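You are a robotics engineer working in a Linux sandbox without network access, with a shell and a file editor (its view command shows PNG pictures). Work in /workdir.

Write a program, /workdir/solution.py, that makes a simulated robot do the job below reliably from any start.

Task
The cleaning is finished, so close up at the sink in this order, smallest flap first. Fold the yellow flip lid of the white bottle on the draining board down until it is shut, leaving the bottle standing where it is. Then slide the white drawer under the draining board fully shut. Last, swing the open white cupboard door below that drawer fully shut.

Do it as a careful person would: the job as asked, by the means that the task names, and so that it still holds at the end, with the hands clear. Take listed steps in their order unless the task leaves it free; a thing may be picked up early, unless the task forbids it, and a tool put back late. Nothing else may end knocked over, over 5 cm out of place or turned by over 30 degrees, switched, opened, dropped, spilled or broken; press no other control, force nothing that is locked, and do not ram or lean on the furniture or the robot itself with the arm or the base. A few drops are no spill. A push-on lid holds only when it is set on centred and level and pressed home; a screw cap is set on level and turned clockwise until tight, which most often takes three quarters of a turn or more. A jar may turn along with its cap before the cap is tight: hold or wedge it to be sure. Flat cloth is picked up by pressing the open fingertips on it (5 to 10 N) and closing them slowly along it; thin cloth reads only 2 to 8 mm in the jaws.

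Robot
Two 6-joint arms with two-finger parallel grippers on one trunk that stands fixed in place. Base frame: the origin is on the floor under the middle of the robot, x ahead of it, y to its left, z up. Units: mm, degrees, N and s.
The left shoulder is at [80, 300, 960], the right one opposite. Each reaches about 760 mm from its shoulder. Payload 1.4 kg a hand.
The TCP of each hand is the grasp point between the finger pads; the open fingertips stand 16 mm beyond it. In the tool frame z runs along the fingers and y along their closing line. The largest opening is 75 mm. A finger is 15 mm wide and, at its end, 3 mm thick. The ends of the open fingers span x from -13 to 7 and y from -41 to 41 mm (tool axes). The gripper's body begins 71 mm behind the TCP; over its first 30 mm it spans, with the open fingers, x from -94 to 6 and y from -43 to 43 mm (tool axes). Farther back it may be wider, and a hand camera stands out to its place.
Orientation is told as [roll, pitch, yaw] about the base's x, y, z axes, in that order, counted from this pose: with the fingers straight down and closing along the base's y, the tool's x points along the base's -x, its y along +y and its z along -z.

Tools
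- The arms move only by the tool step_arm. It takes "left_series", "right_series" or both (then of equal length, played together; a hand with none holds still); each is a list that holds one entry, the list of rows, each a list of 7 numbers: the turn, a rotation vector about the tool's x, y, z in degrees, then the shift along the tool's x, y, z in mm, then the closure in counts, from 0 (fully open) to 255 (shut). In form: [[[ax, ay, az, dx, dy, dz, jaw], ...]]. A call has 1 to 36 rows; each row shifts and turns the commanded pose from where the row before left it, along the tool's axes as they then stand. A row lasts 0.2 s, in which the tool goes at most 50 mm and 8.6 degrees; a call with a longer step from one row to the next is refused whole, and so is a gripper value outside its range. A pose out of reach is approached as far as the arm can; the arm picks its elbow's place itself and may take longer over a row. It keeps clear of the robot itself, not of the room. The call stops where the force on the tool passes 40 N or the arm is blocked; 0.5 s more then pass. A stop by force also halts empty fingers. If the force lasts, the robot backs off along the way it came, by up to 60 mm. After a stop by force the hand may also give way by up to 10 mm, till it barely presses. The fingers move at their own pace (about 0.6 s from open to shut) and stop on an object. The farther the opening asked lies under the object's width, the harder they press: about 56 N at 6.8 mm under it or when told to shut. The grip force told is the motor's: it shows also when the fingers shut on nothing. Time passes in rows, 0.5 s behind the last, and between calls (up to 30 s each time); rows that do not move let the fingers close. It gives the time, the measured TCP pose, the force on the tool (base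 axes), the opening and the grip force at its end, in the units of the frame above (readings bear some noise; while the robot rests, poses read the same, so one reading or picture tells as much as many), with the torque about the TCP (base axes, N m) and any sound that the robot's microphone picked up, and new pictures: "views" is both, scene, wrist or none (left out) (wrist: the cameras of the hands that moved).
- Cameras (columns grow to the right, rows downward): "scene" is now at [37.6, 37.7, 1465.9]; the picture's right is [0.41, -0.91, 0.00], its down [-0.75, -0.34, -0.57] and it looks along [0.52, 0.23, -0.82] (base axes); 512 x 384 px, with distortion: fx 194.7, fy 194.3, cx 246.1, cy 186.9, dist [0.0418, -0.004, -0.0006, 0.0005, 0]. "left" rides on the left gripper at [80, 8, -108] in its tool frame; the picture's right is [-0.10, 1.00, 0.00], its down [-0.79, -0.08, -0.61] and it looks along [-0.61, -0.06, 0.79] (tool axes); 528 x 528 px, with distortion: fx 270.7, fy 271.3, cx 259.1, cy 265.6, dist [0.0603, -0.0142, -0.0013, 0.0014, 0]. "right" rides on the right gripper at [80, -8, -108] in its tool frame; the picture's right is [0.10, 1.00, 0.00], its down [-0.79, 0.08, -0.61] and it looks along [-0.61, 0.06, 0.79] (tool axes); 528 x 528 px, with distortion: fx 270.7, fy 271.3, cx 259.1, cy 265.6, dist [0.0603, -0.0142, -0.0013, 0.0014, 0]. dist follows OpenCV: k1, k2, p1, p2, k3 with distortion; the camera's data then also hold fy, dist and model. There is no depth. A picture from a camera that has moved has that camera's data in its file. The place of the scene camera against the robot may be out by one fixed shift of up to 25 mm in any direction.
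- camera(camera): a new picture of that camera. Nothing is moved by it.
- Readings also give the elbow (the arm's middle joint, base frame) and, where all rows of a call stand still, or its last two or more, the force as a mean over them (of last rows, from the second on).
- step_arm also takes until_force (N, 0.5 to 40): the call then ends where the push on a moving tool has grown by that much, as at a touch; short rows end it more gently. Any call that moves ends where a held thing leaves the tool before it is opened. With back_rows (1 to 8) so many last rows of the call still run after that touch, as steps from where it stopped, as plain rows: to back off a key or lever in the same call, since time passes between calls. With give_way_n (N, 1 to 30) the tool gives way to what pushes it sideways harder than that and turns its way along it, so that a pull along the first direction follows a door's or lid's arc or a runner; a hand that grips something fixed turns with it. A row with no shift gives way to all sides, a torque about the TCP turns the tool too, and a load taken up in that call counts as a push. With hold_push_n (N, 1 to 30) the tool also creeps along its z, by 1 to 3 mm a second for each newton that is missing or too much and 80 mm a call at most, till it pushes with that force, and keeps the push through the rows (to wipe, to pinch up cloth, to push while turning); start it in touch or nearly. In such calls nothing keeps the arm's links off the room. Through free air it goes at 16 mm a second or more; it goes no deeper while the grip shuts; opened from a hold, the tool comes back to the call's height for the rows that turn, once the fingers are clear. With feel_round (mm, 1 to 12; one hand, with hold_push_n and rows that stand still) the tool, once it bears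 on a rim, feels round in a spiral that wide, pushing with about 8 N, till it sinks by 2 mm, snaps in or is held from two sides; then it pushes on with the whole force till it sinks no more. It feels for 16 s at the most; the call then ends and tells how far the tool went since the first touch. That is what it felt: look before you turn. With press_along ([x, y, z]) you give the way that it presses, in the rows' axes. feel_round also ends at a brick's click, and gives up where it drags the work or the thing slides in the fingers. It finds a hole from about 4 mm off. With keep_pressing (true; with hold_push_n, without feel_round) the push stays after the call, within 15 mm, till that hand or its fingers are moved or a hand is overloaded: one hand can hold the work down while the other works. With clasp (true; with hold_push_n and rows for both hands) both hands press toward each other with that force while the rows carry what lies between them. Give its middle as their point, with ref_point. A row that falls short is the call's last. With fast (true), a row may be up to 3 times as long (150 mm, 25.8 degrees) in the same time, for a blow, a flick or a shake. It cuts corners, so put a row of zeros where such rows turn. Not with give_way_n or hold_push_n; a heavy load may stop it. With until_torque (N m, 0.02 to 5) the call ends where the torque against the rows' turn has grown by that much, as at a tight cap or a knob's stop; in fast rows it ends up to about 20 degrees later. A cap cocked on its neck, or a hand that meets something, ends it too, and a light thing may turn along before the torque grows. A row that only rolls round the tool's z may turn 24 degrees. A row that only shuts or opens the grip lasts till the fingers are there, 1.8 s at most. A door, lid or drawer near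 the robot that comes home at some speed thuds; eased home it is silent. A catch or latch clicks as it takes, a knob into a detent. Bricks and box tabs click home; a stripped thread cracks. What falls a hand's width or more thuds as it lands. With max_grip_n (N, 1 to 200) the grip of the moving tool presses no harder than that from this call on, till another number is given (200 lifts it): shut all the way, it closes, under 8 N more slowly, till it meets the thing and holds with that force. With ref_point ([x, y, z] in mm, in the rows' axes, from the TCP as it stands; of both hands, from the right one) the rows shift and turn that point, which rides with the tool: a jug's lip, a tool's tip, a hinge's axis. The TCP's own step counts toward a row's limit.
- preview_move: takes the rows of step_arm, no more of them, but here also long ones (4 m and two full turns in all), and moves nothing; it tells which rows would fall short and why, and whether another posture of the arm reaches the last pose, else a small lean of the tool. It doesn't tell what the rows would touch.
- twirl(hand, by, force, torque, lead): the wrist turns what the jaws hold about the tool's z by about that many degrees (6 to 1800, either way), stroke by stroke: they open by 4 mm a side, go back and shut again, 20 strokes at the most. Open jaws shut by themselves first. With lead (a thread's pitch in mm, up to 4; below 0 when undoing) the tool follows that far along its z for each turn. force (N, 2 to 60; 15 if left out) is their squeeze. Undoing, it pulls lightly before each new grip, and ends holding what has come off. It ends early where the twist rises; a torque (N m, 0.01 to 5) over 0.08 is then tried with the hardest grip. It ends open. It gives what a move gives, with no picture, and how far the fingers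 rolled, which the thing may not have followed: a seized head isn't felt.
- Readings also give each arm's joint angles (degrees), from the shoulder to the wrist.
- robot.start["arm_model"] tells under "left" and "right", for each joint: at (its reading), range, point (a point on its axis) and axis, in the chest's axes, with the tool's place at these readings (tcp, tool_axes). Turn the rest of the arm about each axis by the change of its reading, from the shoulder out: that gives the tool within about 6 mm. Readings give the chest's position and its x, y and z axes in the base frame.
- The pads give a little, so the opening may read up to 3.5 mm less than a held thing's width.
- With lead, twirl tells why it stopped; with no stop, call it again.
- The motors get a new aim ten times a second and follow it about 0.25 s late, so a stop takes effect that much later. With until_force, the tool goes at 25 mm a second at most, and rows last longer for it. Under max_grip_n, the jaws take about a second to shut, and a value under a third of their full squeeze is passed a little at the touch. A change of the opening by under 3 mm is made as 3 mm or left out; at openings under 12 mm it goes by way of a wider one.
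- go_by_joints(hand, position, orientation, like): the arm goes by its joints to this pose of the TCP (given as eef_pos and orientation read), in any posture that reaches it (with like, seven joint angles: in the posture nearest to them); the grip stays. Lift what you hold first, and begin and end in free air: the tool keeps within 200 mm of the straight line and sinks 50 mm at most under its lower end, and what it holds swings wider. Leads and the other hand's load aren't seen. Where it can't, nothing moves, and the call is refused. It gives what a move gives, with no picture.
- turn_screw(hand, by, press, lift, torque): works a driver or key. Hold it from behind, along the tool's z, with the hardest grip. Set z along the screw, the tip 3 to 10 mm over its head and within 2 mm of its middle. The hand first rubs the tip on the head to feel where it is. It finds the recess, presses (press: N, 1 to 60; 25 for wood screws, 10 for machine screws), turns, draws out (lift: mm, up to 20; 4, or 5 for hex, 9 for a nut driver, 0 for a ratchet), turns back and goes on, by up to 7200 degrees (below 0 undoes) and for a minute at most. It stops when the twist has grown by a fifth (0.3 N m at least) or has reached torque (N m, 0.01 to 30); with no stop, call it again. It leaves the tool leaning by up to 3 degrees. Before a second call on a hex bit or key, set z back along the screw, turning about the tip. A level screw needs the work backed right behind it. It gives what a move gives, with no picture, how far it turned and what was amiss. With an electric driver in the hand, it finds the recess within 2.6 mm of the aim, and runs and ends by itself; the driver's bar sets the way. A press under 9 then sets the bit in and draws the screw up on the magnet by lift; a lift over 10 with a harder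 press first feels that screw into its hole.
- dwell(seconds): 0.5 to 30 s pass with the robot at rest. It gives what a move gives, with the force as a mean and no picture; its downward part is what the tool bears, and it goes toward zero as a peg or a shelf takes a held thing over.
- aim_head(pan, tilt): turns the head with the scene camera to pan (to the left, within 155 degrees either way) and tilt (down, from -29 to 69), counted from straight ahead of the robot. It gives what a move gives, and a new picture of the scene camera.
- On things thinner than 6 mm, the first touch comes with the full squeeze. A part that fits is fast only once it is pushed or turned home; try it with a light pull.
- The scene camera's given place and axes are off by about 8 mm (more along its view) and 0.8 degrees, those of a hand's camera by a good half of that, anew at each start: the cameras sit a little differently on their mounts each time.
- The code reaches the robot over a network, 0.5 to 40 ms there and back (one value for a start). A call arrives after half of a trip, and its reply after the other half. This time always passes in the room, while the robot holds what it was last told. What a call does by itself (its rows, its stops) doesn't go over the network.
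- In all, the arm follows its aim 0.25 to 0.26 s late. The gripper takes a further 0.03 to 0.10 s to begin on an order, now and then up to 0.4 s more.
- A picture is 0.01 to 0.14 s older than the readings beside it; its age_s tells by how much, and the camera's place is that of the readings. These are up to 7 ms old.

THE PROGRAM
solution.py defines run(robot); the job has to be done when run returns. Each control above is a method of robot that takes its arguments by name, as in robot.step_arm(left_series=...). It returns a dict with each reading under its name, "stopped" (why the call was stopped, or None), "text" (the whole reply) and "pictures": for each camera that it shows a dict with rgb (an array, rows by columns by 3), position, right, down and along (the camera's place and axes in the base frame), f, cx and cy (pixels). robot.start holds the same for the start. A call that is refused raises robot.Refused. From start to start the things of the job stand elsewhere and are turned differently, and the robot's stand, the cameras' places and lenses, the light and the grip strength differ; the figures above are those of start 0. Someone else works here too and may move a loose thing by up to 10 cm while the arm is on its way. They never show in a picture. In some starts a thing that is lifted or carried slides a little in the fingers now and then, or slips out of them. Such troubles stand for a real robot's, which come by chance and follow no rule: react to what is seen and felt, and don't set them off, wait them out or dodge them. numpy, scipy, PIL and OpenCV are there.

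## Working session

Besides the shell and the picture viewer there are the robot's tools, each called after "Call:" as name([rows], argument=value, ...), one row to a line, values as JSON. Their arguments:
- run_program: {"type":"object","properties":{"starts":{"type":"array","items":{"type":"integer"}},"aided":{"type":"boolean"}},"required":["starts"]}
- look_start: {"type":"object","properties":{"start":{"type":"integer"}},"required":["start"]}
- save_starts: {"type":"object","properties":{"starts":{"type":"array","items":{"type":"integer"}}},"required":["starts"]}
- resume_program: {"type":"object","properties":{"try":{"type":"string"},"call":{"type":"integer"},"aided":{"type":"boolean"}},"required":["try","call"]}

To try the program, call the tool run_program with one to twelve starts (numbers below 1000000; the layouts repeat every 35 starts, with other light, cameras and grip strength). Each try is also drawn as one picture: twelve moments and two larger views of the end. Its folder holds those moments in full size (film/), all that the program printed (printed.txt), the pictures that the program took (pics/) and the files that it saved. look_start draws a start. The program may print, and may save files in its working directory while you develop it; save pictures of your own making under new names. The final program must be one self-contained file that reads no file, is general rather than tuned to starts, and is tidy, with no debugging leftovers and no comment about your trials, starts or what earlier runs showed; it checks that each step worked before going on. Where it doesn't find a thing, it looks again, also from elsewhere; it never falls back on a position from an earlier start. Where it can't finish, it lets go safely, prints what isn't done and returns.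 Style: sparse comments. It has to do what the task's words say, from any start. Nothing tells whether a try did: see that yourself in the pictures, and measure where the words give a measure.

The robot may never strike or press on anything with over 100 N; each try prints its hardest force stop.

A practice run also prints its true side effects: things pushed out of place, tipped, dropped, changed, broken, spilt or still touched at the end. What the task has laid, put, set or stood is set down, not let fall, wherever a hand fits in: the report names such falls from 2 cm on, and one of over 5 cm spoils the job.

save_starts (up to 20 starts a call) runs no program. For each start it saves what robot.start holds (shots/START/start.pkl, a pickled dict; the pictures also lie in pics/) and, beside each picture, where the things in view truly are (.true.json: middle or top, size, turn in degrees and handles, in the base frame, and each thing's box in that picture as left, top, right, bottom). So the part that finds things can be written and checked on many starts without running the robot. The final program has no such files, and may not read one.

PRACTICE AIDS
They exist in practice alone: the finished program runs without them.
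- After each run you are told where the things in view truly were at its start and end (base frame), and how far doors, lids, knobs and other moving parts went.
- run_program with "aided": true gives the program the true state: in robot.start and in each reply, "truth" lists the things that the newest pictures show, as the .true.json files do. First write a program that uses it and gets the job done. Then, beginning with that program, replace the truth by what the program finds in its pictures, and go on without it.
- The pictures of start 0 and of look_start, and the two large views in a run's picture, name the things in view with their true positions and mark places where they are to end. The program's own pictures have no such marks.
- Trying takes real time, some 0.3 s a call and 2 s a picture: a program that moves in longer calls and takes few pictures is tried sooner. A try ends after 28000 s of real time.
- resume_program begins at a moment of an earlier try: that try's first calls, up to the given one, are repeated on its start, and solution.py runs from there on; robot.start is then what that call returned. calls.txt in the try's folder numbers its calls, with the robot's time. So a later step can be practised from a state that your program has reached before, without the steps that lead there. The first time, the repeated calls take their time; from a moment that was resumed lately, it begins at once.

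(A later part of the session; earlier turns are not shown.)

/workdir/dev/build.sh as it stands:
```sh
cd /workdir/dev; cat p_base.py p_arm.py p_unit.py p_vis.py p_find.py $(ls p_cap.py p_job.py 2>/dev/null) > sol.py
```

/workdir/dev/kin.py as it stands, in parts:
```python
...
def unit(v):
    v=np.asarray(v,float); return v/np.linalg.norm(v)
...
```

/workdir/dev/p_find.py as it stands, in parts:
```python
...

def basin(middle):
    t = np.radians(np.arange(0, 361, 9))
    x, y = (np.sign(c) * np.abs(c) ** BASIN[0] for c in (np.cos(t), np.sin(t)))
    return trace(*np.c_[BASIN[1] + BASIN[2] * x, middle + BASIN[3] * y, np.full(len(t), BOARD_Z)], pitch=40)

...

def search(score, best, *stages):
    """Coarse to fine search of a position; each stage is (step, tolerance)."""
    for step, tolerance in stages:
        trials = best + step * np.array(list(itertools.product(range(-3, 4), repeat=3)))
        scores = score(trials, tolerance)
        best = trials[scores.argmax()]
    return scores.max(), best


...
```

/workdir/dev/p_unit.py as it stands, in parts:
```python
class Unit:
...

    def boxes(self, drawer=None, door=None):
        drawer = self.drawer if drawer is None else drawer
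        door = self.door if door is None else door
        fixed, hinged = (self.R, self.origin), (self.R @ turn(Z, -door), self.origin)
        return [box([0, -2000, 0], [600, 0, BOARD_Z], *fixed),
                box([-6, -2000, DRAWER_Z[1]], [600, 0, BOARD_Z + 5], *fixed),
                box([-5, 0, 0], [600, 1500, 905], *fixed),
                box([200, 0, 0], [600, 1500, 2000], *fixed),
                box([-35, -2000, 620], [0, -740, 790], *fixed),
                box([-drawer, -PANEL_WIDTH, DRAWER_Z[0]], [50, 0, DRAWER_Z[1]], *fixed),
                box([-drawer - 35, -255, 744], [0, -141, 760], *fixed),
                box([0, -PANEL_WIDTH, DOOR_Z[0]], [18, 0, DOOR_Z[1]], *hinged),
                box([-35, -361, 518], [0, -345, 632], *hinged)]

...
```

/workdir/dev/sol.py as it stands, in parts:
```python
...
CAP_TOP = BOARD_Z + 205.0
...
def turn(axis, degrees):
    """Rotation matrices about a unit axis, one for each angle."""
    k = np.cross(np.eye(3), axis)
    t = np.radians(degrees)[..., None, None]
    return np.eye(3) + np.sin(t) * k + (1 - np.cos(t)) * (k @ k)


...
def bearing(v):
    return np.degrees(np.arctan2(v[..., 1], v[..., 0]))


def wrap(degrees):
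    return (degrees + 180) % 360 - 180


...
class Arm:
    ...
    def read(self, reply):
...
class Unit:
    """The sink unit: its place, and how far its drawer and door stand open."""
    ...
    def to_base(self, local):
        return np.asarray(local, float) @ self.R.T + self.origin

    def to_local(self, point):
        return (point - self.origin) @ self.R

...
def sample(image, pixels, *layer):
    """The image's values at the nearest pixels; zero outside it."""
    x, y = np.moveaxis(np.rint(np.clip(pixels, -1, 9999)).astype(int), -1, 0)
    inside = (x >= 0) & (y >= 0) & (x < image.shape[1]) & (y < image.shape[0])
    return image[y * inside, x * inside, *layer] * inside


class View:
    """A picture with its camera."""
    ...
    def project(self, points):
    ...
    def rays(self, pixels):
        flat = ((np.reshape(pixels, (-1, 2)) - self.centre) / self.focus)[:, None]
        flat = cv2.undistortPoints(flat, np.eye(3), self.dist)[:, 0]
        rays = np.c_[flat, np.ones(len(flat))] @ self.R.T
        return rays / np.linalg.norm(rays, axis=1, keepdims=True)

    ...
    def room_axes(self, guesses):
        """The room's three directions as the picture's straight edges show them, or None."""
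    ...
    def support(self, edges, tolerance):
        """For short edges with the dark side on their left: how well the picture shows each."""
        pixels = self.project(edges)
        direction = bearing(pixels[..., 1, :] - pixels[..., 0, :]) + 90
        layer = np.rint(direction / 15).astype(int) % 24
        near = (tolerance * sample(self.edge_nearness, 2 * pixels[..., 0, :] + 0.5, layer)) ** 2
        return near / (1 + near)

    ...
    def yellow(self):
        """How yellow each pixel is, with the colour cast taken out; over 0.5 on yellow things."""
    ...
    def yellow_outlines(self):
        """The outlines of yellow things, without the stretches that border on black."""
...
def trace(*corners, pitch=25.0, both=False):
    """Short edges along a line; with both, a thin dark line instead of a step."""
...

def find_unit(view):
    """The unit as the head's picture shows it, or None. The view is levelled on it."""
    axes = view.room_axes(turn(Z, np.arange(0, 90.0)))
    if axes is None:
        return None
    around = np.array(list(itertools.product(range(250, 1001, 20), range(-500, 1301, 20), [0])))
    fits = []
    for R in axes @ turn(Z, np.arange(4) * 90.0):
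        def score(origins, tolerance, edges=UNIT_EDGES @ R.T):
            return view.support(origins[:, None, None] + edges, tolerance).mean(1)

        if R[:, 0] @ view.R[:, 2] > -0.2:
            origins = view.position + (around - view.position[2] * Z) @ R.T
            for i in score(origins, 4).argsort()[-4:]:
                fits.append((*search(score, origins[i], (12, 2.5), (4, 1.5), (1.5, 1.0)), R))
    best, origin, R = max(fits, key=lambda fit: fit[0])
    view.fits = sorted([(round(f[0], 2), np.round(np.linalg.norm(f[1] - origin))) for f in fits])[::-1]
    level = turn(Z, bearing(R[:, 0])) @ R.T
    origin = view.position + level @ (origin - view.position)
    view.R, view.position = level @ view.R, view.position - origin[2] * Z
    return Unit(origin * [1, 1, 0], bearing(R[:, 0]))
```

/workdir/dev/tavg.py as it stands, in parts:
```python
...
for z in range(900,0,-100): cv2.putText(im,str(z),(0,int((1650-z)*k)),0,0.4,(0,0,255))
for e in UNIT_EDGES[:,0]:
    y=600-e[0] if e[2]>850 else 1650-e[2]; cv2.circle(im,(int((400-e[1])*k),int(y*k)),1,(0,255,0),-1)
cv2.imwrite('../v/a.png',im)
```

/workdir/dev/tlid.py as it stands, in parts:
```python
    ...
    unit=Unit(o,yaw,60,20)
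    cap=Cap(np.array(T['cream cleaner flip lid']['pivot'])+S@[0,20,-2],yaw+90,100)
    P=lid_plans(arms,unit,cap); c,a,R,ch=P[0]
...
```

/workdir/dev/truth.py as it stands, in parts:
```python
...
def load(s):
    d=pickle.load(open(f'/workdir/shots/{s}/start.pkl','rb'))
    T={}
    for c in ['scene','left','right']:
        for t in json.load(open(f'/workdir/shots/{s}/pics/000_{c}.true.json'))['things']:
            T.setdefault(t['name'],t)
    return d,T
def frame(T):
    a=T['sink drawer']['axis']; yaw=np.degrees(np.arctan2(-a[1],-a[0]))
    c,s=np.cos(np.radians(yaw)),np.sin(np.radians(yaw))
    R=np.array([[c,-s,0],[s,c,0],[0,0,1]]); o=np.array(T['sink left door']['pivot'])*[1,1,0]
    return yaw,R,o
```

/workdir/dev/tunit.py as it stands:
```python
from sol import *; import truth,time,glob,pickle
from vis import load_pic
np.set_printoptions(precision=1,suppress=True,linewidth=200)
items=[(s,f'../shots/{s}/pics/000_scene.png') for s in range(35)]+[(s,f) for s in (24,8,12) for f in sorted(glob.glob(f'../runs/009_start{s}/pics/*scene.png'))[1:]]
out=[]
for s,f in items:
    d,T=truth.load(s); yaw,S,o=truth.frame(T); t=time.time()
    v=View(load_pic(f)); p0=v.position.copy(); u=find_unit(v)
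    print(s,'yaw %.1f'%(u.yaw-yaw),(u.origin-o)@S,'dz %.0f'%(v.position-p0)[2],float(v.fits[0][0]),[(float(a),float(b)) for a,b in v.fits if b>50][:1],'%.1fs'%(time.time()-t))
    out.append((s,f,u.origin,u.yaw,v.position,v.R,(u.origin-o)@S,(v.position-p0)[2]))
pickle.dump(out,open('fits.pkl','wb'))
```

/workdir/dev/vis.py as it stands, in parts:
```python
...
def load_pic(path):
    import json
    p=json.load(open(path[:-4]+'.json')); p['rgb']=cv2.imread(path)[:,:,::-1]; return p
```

View /workdir/v/a.png

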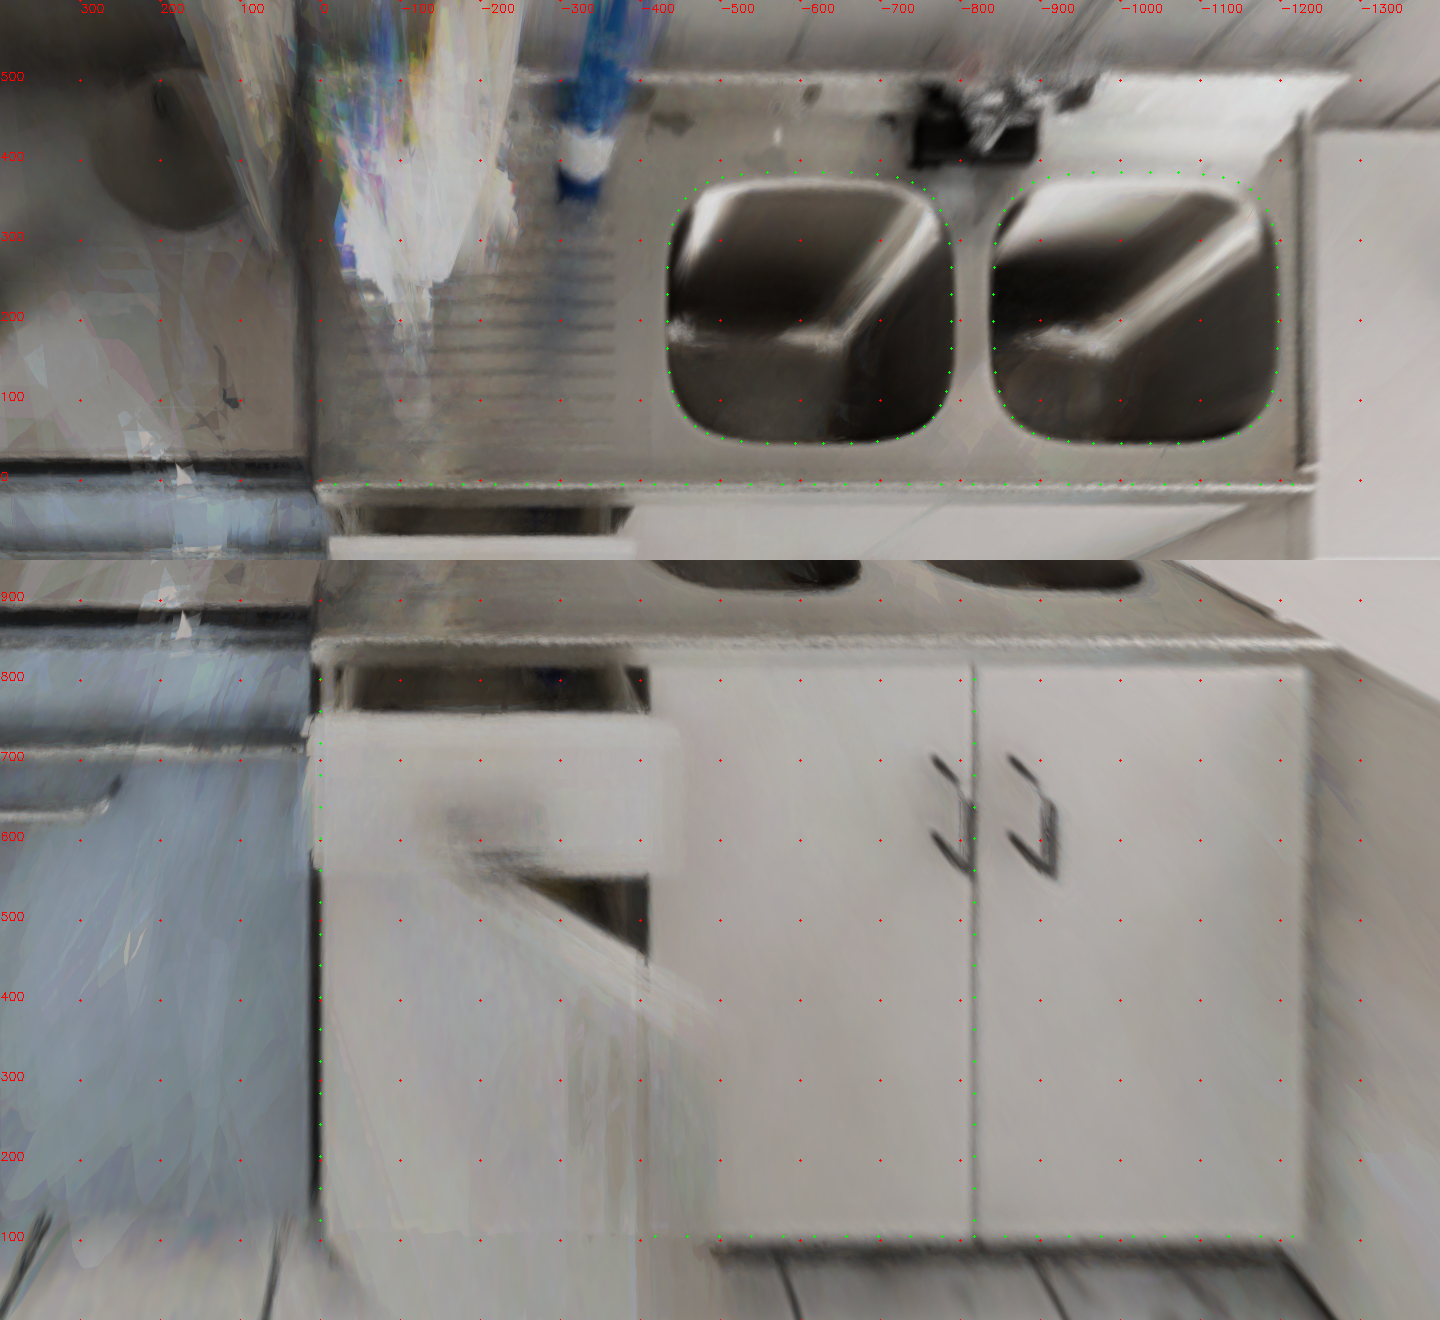

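```bash
cd /workdir/dev; cat > topt.py <<'E'
from sol import *; import pickle,sys,truth
from vis import load_pic
np.set_printoptions(precision=2,suppress=True,linewidth=200)
F=[f for f in pickle.load(open('fits.pkl','rb')) if np.linalg.norm(f[6])<60]
views=[]
for s,f,o,yaw,p,R,_,_ in F:
    v=View(load_pic(f)); v.position,v.R=p,R; views.append((v,Unit(o,yaw),'start' in f and '004_' not in f))
def bas(x):
    t=np.radians(np.arange(0,361,9)); a,b=(np.sign(c)*np.abs(c)**(x[0]/100) for c in (np.cos(t),np.sin(t)))
    return np.concatenate([trace(*np.c_[x[1]+x[2]*a,m+x[3]*b,np.full(len(t),x[6])],pitch=40) for m in x[4:6]])
def hv(v,z0,z1,o): return trace([0,v,z0],[-o,v,z0],[-o,v,z1],[0,v,z1],pitch=10,both=True)
def dr(E,shut): return E-(0 if shut else 60)*X
def do(E,shut): return E@turn(Z,0 if shut else -20.).T
fe={
'basin':(bas,[50,212,166,178,-612,-1020,855]),
'lip':(lambda x:trace([x[0],0,x[1]],[x[0],-1235,x[1]],both=True),[-8,855]),
'lipA':(lambda x:trace([x[0],0,855],[x[0],-1235,855]),[-8]),
'lipB':(lambda x:trace([x[0],-1235,855],[x[0],0,855]),[-8]),
'lipbotA':(lambda x:trace([0,0,x[0]],[0,-1235,x[0]]),[822]),
'gap':(lambda x:trace([0,x[0],820],[0,x[0],105],both=True),[-818]),
'plinth':(lambda x:trace([0,-1230,x[0]],[0,-500,x[0]]),[105]),
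'left':(lambda x:trace([0,x[0],105],[0,x[0],820]),[0]),
'left2':(lambda x:trace([0,x[0],820],[0,x[0],105]),[14]),
'right':(lambda x:trace([0,x[0],820],[0,x[0],105]),[-1232]),
'dressT':(lambda x:trace([x[0],20,x[1]],[x[0],700,x[1]])[:, ::-1],[0,892]),
'dressB':(lambda x:trace([x[0],20,x[1]],[x[0],700,x[1]]),[0,868]),
'h2':(lambda x:np.r_[hv(x[0],*x[2:]),hv(x[1],*x[2:])],[-768,-865,608,703,28]),
'tap':(lambda x:trace([x[0]+50,x[1],859],[x[0],x[1],859],[x[0],x[2],859],[x[0]+50,x[2],859],pitch=10),[392,-742,-892]),
'drH':(lambda x:trace([0,x[0],x[2]],[-x[3],x[0],x[2]],[-x[3],x[1],x[2]],[0,x[1],x[2]],pitch=10,both=True),[-148,-248,752,28],dr),
'drTop':(lambda x:trace([x[0],-20,824],[x[0],-380,824]),[18],dr),
'drBot':(lambda x:trace([0,-400,x[0]],[0,-200,x[0]]),[680],dr),
'drR':(lambda x:trace([0,x[0],824],[0,x[0],680]),[-403],dr),
'drL':(lambda x:trace([0,x[0],680],[0,x[0],824]),[0],dr),
'doH':(lambda x:hv(*x),[-353,525,625,28],do),
'doTop':(lambda x:trace([x[0],-200,675],[x[0],-400,675]),[18],do),
'doR':(lambda x:trace([x[0],x[1],675],[x[0],x[1],105]),[9,-403],do),
'doB':(lambda x:trace([0,-400,x[0]],[0,0,x[0]]),[105],do),
}
for n,(fn,x,*tr) in fe.items():
    x=np.array(x,float)
    def sc(x):
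        E=fn(x); return np.mean([v.support(u.to_base(tr[0](E,sh) if tr else E),1.0).mean() for v,u,sh in views])
    s0=b=sc(x)
    for step in (4,2,1):
        for _ in range(3):
            for i in range(len(x)):
                for d in (step,-step):
                    y=x.copy(); y[i]+=d; s=sc(y)
                    if s>b+1e-3: b,x=s,y
    print(n,'%.2f %.2f'%(s0,b),x)
E
python topt.py
```

```text
basin 0.49 0.60 [   53.   212.   161.   181.  -616. -1022.   855.]
lip 0.39 0.42 [ -6. 860.]
lipA 0.36 0.55 [0.]
lipB 0.41 0.41 [-8.]
lipbotA 0.35 0.41 [818.]
gap 0.56 0.56 [-818.]
plinth 0.82 0.88 [99.]
left 0.68 0.68 [0.]
left2 0.63 0.63 [14.]
right 0.60 0.63 [-1228.]
dressT 0.10 0.17 [  4. 898.]
dressB 0.08 0.38 [ 13. 876.]
h2 0.40 0.43 [-770. -865.  612.  693.   24.]
tap 0.70 0.71 [ 392. -741. -896.]
drH 0.42 0.47 [-161. -247.  754.   28.]
drTop 0.59 0.71 [15.]
drBot 0.50 0.70 [670.]
drR 0.50 0.70 [-407.]
drL 0.53 0.65 [-4.]
doH 0.40 0.42 [-355.  539.  617.   30.]
doTop 0.53 0.73 [14.]
doR 0.29 0.44 [   9. -409.]
doB 0.41 0.41 [104.]
```

```bash
cd /workdir/dev; python - <<'E'
s=open('p_find.py').read()
a=s.index('def basin'); b=s.index('def search')
s=s[:a]+'''def basin(y):
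    t = np.radians(np.arange(0, 361, 9))
    a, b = (np.sign(c) * np.abs(c) ** 0.53 for c in (np.cos(t), np.sin(t)))
    return trace(*np.c_[212 + 161 * a, y + 181 * b, np.full(len(t), 855)], pitch=40)


def handle(*feet):
    a, b = np.insert(np.array(feet, float), 0, 0, axis=1)
    return trace(a, a - 28 * X, b - 28 * X, b, pitch=14, both=True)


FIXED_EDGES = np.concatenate([
    basin(-612), basin(-1018),
    trace([0, 0, 855], [0, -1230, 855], pitch=70),
    trace([0, 0, 105], [0, 0, 820], pitch=40),
    trace([0, 18, 820], [0, 18, 105], pitch=40),
    trace([0, -814, 820], [0, -814, 105], pitch=50, both=True),
    trace([0, -1224, 820], [0, -1224, 105], pitch=70),
    trace([0, -1224, 100], [0, -500, 100], pitch=60),
    trace([0, 20, 892], [0, 600, 892], pitch=30),
    trace([0, 600, 868], [0, 20, 868], pitch=30),
    trace([442, -737, 859], [392, -737, 859], [392, -892, 859], [442, -892, 859]),
    handle([-766, 605], [-766, 700])[::3], handle([-861, 605], [-861, 700])[::3]])
PANEL_EDGES = {
    "drawer": np.concatenate([
        handle([-148, 752], [-248, 752]),
        trace([16, -20, 824], [16, -380, 824], pitch=35),
        trace([0, -403, 824], [0, -403, 675], [0, -200, 675]),
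        trace([0, 0, 675], [0, 0, 824])]),
    "door": np.concatenate([
        handle([-352, 525], [-352, 625]),
        trace([16, -180, 675], [16, -400, 675], pitch=20),
        trace([9, -404, 675], [9, -404, 105], pitch=50, both=True)])}


'''+s[b:]
s=s.replace('UNIT_EDGES','FIXED_EDGES')
s+='''

def opening_seen(view, unit, name):
    """How far the drawer or the door stands open in a levelled view, and how surely."""
    trials = np.arange(-15, 250, 1.5) if name == "drawer" else np.arange(-2, 60, 0.25)
    edges = np.array([unit.on_panel(name, PANEL_EDGES[name], opening) for opening in trials])
    scores = view.support(edges, 1.2).mean(1)
    view.curve = trials, scores
    return trials[scores.argmax()], scores.max()
'''
open('p_find.py','w').write(s)
s=open('p_unit.py').read()
s=s.replace('''    def boxes(self, drawer''','''    def on_panel(self, name, local, opening):
        """Where points of the shut drawer or door lie when it is that far open."""
        return self.to_base(local - opening * X if name == "drawer" else local @ turn(Z, opening))

    def boxes(self, drawer''')
open('p_unit.py','w').write(s)
s=open('tunit.py').read()
s=s.replace("'%.1fs'%(time.time()-t))","'%.1fs'%(time.time()-t),*['%.1f %.2f |'%opening_seen(v,u,n) for n in ('drawer','door')])").replace("float(v.fits[0][0]),[(float(a),float(b)) for a,b in v.fits if b>50][:1]","'%.2f'%v.fits[0][0],['%.2f %.0f'%(a,b) for a,b in v.fits if b>50][:1]")
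open('tunit.py','w').write(s)
s=open('tavg.py').read().replace('UNIT_EDGES','FIXED_EDGES'); open('tavg.py','w').write(s)
E
sh build.sh; python tunit.py
```

```text
0 yaw -0.3 [20.4 18.1  0. ] dz 5 0.73 ['0.24 1109'] 1.2s 60.0 0.67 | 20.0 0.44 |
1 yaw -0.5 [ -5.8 515.1   0. ] dz -10 0.38 ['0.26 459'] 1.0s -15.0 0.49 | 27.5 0.27 |
2 yaw -0.6 [-3.   0.8  0. ] dz -0 0.53 ['0.39 406'] 1.3s 61.5 0.64 | 20.2 0.60 |
3 yaw -0.5 [ 7.7 25.2  0. ] dz 8 0.65 ['0.18 833'] 0.9s 61.5 0.72 | 20.2 0.52 |
4 yaw -0.2 [ 2.7 -9.5  0. ] dz -20 0.61 ['0.20 946'] 1.2s 61.5 0.60 | 20.8 0.56 |
5 yaw -1.2 [-1.5 11.   0. ] dz -10 0.68 ['0.23 1079'] 0.9s 61.5 0.74 | 20.5 0.53 |
6 yaw -0.0 [-16.7 474.3   0. ] dz -19 0.36 ['0.25 751'] 1.0s -15.0 0.50 | 26.2 0.28 |
7 yaw -0.3 [-16.3  -7.8   0. ] dz -4 0.66 ['0.20 997'] 1.3s 61.5 0.68 | 20.8 0.52 |
8 yaw 0.2 [ -5.3 -12.5   0. ] dz 9 0.67 ['0.18 921'] 1.3s 63.0 0.56 | 20.8 0.51 |
9 yaw -0.2 [11.7 12.6  0. ] dz 14 0.46 ['0.26 594'] 1.2s 61.5 0.64 | 20.5 0.52 |
10 yaw -0.1 [-24.9 515.7   0. ] dz -28 0.37 ['0.36 120'] 1.1s -15.0 0.47 | 27.0 0.29 |
11 yaw 1.8 [-15.4  10.2   0. ] dz -10 0.67 ['0.23 1101'] 1.0s 63.0 0.65 | 20.5 0.51 |
12 yaw 0.1 [-25.9  -5.3   0. ] dz -4 0.59 ['0.21 92'] 1.4s 60.0 0.69 | 20.2 0.53 |
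13 yaw 0.2 [24.2  5.7  0. ] dz 1 0.50 ['0.21 436'] 1.4s 61.5 0.73 | 20.5 0.53 |
14 yaw 0.2 [ 9.7 -4.4  0. ] dz 7 0.68 ['0.19 920'] 1.3s 61.5 0.71 | 20.5 0.44 |
15 yaw -0.1 [-19.7 -11.8   0. ] dz 4 0.51 ['0.31 631'] 1.3s 61.5 0.73 | 20.5 0.59 |
16 yaw -0.4 [16.8  1.4  0. ] dz 0 0.67 ['0.20 845'] 1.0s 61.5 0.65 | 20.5 0.47 |
17 yaw 0.2 [ 10.5 -19.1   0. ] dz -10 0.42 ['0.33 405'] 1.0s 61.5 0.72 | 21.0 0.53 |
18 yaw -0.3 [19.   9.1  0. ] dz -8 0.75 ['0.22 816'] 1.0s 61.5 0.74 | 20.2 0.50 |
19 yaw -0.3 [ 13.7 572.2   0. ] dz 25 0.39 ['0.37 140'] 1.1s -15.0 0.48 | 59.5 0.29 |
20 yaw 0.2 [-10.3 424.2   0. ] dz 0 0.32 ['0.27 458'] 0.9s 3.0 0.32 | 2.5 0.27 |
21 yaw -0.6 [10.4  1.3  0. ] dz -8 0.73 ['0.21 1160'] 1.2s 61.5 0.71 | 20.8 0.55 |
22 yaw 0.7 [-10.7  -1.5   0. ] dz -6 0.70 ['0.24 1131'] 0.9s 61.5 0.68 | 20.5 0.47 |
23 yaw 0.5 [19.1 -1.2  0. ] dz -4 0.50 ['0.32 405'] 1.3s 61.5 0.67 | 20.2 0.55 |
24 yaw -0.3 [ 19.4 541.8   0. ] dz -4 0.40 ['0.26 736'] 1.0s 3.0 0.48 | 27.0 0.28 |
25 yaw -0.6 [ 30.2 387.8   0. ] dz 16 0.42 ['0.23 471'] 1.1s -12.0 0.30 | 2.2 0.34 |
26 yaw 0.8 [-7.4 32.4  0. ] dz -2 0.46 ['0.26 455'] 1.3s 60.0 0.70 | 20.0 0.51 |
27 yaw 0.1 [471.6 602.6   0. ] dz 22 0.27 ['0.26 370'] 1.1s 33.0 0.22 | -0.2 0.34 |
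28 yaw -0.1 [-20.6 405.3   0. ] dz -7 0.36 ['0.25 515'] 1.0s -4.5 0.28 | 3.2 0.28 |
29 yaw -0.0 [ -2.7 428.2   0. ] dz 7 0.38 ['0.27 561'] 1.0s 4.5 0.33 | 56.8 0.27 |
30 yaw 1.1 [7.  0.5 0. ] dz -7 0.64 ['0.18 896'] 1.4s 63.0 0.57 | 20.8 0.56 |
31 yaw 0.6 [11.5 13.9  0. ] dz -8 0.71 ['0.20 1174'] 1.2s 63.0 0.70 | 20.5 0.41 |
32 yaw 0.6 [449.8 647.4   0. ] dz -14 0.28 ['0.27 161'] 1.0s 96.0 0.32 | -1.8 0.32 |
33 yaw 0.2 [-7.6 -5.4  0. ] dz -13 0.69 ['0.24 1167'] 1.0s 61.5 0.72 | 20.8 0.54 |
34 yaw 0.4 [-20.3 -14.9   0. ] dz -0 0.48 ['0.29 536'] 1.3s 63.0 0.66 | 20.8 0.65 |
24 yaw -0.3 [18.9 14.6  0. ] dz -4 0.59 ['0.44 406'] 1.0s 61.5 0.66 | 20.8 0.59 |
24 yaw -0.3 [19.9 14.7  0. ] dz -4 0.61 ['0.48 406'] 1.0s 0.0 0.66 | 0.8 0.50 |
8 yaw 0.3 [ -5.1 -14.8   0. ] dz 8 0.66 ['0.21 103'] 1.4s 61.5 0.72 | 20.8 0.54 |
8 yaw 0.3 [ -6.5 -15.4   0. ] dz 6 0.68 ['0.23 983'] 1.3s -3.0 0.64 | 1.8 0.54 |
12 yaw 0.0 [-21.3  -5.9   0. ] dz -5 0.70 ['0.21 101'] 1.4s 60.0 0.79 | 20.0 0.53 |
12 yaw 0.0 [-21.8  -5.9   0. ] dz -7 0.72 ['0.22 98'] 1.3s -1.5 0.65 | -1.5 0.52 |
```

```bash
cd /workdir/dev; python - <<'E'
s=open('p_find.py').read()
a=s.index('def search'); b=s.index('def opening_seen')
s=s[:a]+'''def find_unit(view):
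    """The unit as the head's picture shows it, or None. The view is levelled on it."""
    axes = view.room_axes(turn(Z, np.arange(90.0)))
    if axes is None:
        return None
    floor = np.array(list(itertools.product(range(250, 1001, 20), range(-500, 1301, 20), [0])))
    steps = np.array(list(itertools.product(range(-3, 4), repeat=3)))
    fits = []
    for R in axes @ turn(Z, [0, 90, 180, 270]):
        if R[:, 0] @ view.R[:, 2] < -0.2:
            continue
        edges = FIXED_EDGES @ R.T
        origins = view.position + (floor - view.position[2] * Z) @ R.T
        rough = view.support(origins[:, None, None] + edges, 4).mean(1)
        for _ in range(6):
            origin = origins[rough.argmax()]
            rough[np.linalg.norm(origins - origin, axis=1) < 70] = 0
            for step, tolerance in (12, 2.5), (4, 1.5), (1.5, 1.0):
                trials = origin + step * steps
                scores = view.support(trials[:, None, None] + edges, tolerance).mean(1)
                origin = trials[scores.argmax()]
            fits.append((scores.max(), origin, R))
    best, origin, R = max(fits, key=lambda fit: fit[0])
    view.fits = sorted([(round(f[0], 2), np.round(np.linalg.norm(f[1] - origin))) for f in fits])[::-1] #DEV
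    if best < 0.45:
        return None
    level = turn(Z, bearing(R[:, 0])) @ R.T
    origin = view.position + level @ (origin - view.position)
    view.R, view.position = level @ view.R, view.position - origin[2] * Z
    return Unit(origin * [1, 1, 0], bearing(R[:, 0]))


'''+s[b:]
open('p_find.py','w').write(s)
E
cat > p_cap.py <<'E'


RING = turn(Z, np.arange(0, 360, 10.0)) @ X
COLLAR = np.r_[20 * RING, 20 * RING - 14.5 * Z]
LID = np.r_[19.75 * RING, 19.75 * RING + 9.6 * Z]
TAB = np.array(list(itertools.product((17, 23.2), (-6.8, 6.8), (2.4, 4.6))))
HINGE = np.array([-20.45, 0, 1.8])


class Cap:
    """The bottle's cap: the middle of its collar's top, the way its lid folds, the lid's angle."""

    def __init__(self, top, heading, angle):
        self.top, self.heading, self.angle = np.array(top, float), heading, angle
        self.R = turn(Z, heading)

    def to_base(self, local):
        return self.top + np.asarray(local, float) @ self.R.T

    def on_lid(self, local):
        return self.to_base((local - HINGE) @ turn(Y, self.angle) + HINGE)

    def outline_distance(self, view, pixels):
        """Signed distance in pixels from the yellow parts' outline, negative inside."""
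        def distance(points):
            return (reach - (view.project(points) @ RING[:, :2].T).max(0)).max(1)

        reach = pixels @ RING[:, :2].T
        collar = distance(self.to_base(COLLAR))
        if view.position[2] < self.top[2] + COLLAR[-1, 2]:
            collar = np.maximum(collar, -distance(self.to_base(COLLAR[len(RING):])))
        return np.min([collar, distance(self.on_lid(LID)), distance(self.on_lid(TAB))], 0)

    def filled(self, view):
        """The share of the collar and the lid that shows yellow."""
        inner = np.r_[self.to_base(0.7 * COLLAR[:len(RING)] - 4 * Z), self.on_lid(0.7 * LID + Z)]
        return (sample(view.yellow, view.project(inner)) > 0.5).mean()


def fit_cap(view, pixels, top, height_slack, heading):
    """The cap that best explains an outline, and its misfit. A known heading is kept near."""
    def misfit(x, count):
        some = pixels[::max(1, len(pixels) // count)]
        miss = Cap(x[:3], *x[3:]).outline_distance(view, some) / 0.7
        miss = np.sign(miss) * np.sqrt(np.log1p(miss ** 2) / len(some))
        turned = 0 if heading is None else wrap(x[3] - heading) / 400
        return np.r_[miss, (x[2] - CAP_TOP) / height_slack, turned, min(x[4] + 3, 0), max(x[4] - 125, 0)]

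    def solve(x, count, steps):
        return least_squares(misfit, x, args=(count,), x_scale=[1, 1, 1, 4, 4], max_nfev=steps)

    starts = itertools.product((heading or 0) + np.arange(0, 360, 60), (100, 50, 8))
    rough = [solve([*(top - 8 * np.sin(np.radians(angle)) * Z + 0.1 * angle * (turn(Z, way) @ X)), way, angle], 50, 12)
             for way, angle in starts]
    fit = min((solve(r.x, 250, 30) for r in sorted(rough, key=lambda r: r.cost)[:3]), key=lambda r: r.cost)
    return Cap(fit.x[:3], wrap(fit.x[3]), fit.x[4]), 2 * fit.cost


def find_cap(view, unit, last=None):
    """The cap over the draining board, or None: from above, or from near where it last was."""
    found = []
    for pixels in view.yellow_outlines():
        ray = view.rays(pixels.mean(0))[0]
        if last is None:
            top = view.position + ray * (CAP_TOP + 8 - view.position[2]) / min(ray[2], -0.01)
        else:
            top = view.position + ray * np.linalg.norm(last.top - view.position)
        x, y, z = unit.to_local(top)
        if -50 < x < 480 and -450 < y < 50 and abs(z - CAP_TOP) < 80:
            cap, misfit = fit_cap(view, pixels, top, 150 if last else 3, last and last.heading)
            cap.misfit, cap.pixels = misfit, pixels #DEV
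            if misfit < 1.5 and cap.filled(view) > 0.6 and abs(cap.top[2] - CAP_TOP) < 45:
                found.append((misfit, cap))
    return min(found, key=lambda fit: fit[0])[1] if found else None
E
sh build.sh
cat > tcap2.py <<'E'
from sol import *; import truth,time,glob,pickle
from vis import load_pic
np.set_printoptions(precision=1,suppress=True,linewidth=200)
items=[(s,f'../shots/{s}/pics/000_scene.png') for s in range(35)]+[(s,f) for s in (24,8,12) for f in sorted(glob.glob(f'../runs/009_start{s}/pics/*scene.png'))[1:]]
tiles=[]
for s,f in items:
    d,T=truth.load(s); yaw,S,o=truth.frame(T)
    v=View(load_pic(f)); u=find_unit(v)
    if u is None: print(s,'no unit',v.fits[0]); continue
    top=np.array(T['cream cleaner flip lid']['pivot'])+S@[0,20,-2]
    t=time.time(); c=find_cap(v,u)
    print(s,'%.2f'%v.fits[0][0],(u.origin-o)@S,end=' ')
    if c: print('cap',u.to_local(c.top)-(top-o)@S,'hd %.0f ang %.0f mis %.2f fill %.2f'%(wrap(c.heading-yaw-90),c.angle,c.misfit,c.filled(v)),'%.1fs'%(time.time()-t))
    else: print('no cap')
    m=v.project(u.to_base((top-o)@S)+[0,0,10]); g=np.stack(np.meshgrid(*[np.arange(-20,20,.25)]*2),-1)+m
    im=cv2.remap(v.rgb,g.astype('f4'),None,cv2.INTER_CUBIC)[:,:,::-1].copy()
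    if c: im[np.abs(c.outline_distance(v,g.reshape(-1,2)).reshape(160,160))<0.13]=(255,0,0)
    cv2.putText(im,str(s),(2,14),0,0.5,(0,0,255)); tiles.append(im)
tiles+=[tiles[0]*0]*(-len(tiles)%9)
cv2.imwrite('../v/a.png',np.vstack([np.hstack(tiles[i:i+9]) for i in range(0,len(tiles),9)]))
E
python tcap2.py
```

```text
0 0.72 [20.2 16.8  0. ] cap [-3.5 -4.1 -0. ] hd -5 ang 100 mis 0.23 fill 0.99 0.4s
1 no unit (np.float32(0.38), np.float64(0.0))
2 0.53 [-2.8  0.8  0. ] cap [-4.8  0.5 -0. ] hd 10 ang 109 mis 0.40 fill 1.00 0.4s
3 0.65 [ 7.7 25.2  0. ] cap [-4.5 -6.4 -0. ] hd -12 ang 93 mis 0.75 fill 1.00 0.5s
4 0.61 [ 2.7 -9.5  0. ] cap [-5.4 -1.1 -0. ] hd -12 ang 100 mis 0.23 fill 0.97 0.4s
5 0.67 [-1.8 10.4  0. ] cap [-4.4 -4.1 -0. ] hd -15 ang 96 mis 0.18 fill 1.00 0.4s
6 no unit (np.float32(0.36), np.float64(0.0))
7 0.66 [-16.3  -7.8   0. ] cap [-5.5 -0.5 -0. ] hd -2 ang 102 mis 0.76 fill 0.81 0.4s
8 0.67 [ -5.3 -12.5   0. ] no cap
9 0.46 [10.2 11.1  0. ] cap [-3.2 -1.1 -0. ] hd 1 ang 99 mis 0.48 fill 1.00 0.4s
10 no unit (np.float32(0.37), np.float64(10.0))
11 0.67 [-15.4  10.2   0. ] no cap
12 0.58 [-25.9  -4.8   0. ] cap [-5.1  0.9 -0. ] hd 9 ang 110 mis 0.33 fill 1.00 0.4s
13 0.50 [24.3  5.8  0. ] cap [-2.8 -2.6 -0.1] hd -5 ang 97 mis 0.38 fill 1.00 0.4s
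14 0.68 [ 9.5 -3.8  0. ] no cap
15 0.51 [-19.7 -11.8   0. ] cap [-3.4 -4.3 -0. ] hd 3 ang 93 mis 0.45 fill 0.97 0.5s
16 0.66 [16.6  0.9  0. ] cap [-5.  -5.4 -0. ] hd -18 ang 95 mis 0.13 fill 1.00 0.4s
17 no unit (np.float32(0.42), np.float64(0.0))
18 0.74 [19.2  8.2  0. ] cap [-6.5 -3.2 -0. ] hd -6 ang 102 mis 0.21 fill 1.00 0.4s
19 no unit (np.float32(0.39), np.float64(170.0))
20 no unit (np.float32(0.36), np.float64(0.0))
21 0.73 [10.4  1.8  0. ] cap [-5.6 -5.  -0. ] hd -22 ang 96 mis 0.11 fill 0.99 0.4s
22 0.70 [-9.2 -2.3  0. ] cap [-3.6 -5.8 -0. ] hd -6 ang 100 mis 0.25 fill 1.00 0.4s
23 0.50 [18.9 -2.7  0. ] cap [-3.5 -5.9 -0. ] hd -14 ang 95 mis 0.13 fill 1.00 0.4s
24 0.46 [16.1 16.4  0. ] cap [-2.3 -3.  -0. ] hd -6 ang 103 mis 0.18 fill 1.00 0.4s
25 no unit (np.float32(0.42), np.float64(0.0))
26 0.46 [-7.4 32.4  0. ] cap [-1.9 -5.2 -0.1] hd -2 ang 95 mis 0.46 fill 1.00 0.4s
27 no unit (np.float32(0.32), np.float64(0.0))
28 no unit (np.float32(0.36), np.float64(0.0))
29 no unit (np.float32(0.38), np.float64(0.0))
30 0.64 [7.  0.5 0. ] no cap
31 0.71 [10.6 14.1  0. ] cap [-7.1 -4.  -0. ] hd -7 ang 103 mis 0.14 fill 1.00 0.3s
32 no unit (np.float32(0.35), np.float64(0.0))
33 0.69 [-8.8 -3.   0. ] cap [-8.8 -5.1 -0. ] hd -3 ang 102 mis 0.20 fill 1.00 0.4s
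34 0.48 [-20.3 -14.9   0. ] cap [-5.7 -4.1 -0. ] hd 5 ang 95 mis 0.49 fill 1.00 0.4s
24 0.59 [18.9 14.6  0. ] cap [-1.7 -0.3 -0. ] hd -7 ang 104 mis 0.22 fill 1.00 0.4s
24 0.61 [21.1 14.6  0. ] cap [-0.4  2.2 -0. ] hd -0 ang 107 mis 0.25 fill 1.00 0.4s
8 0.65 [ -5.3 -16.1   0. ] cap [-1.5 -4.4 -0. ] hd -12 ang 93 mis 0.29 fill 1.00 0.4s
8 0.68 [ -5.8 -15.9   0. ] cap [-0.7 -2.9 -0. ] hd 134 ang -3 mis 0.17 fill 1.00 0.4s
12 0.70 [-21.3  -5.9   0. ] cap [-4.9  0.1 -0. ] hd 12 ang 105 mis 0.38 fill 1.00 0.4s
12 0.72 [-21.8  -5.9   0. ] cap [-4.6  0.6 -0. ] hd -72 ang 123 mis 0.07 fill 1.00 0.3s
```

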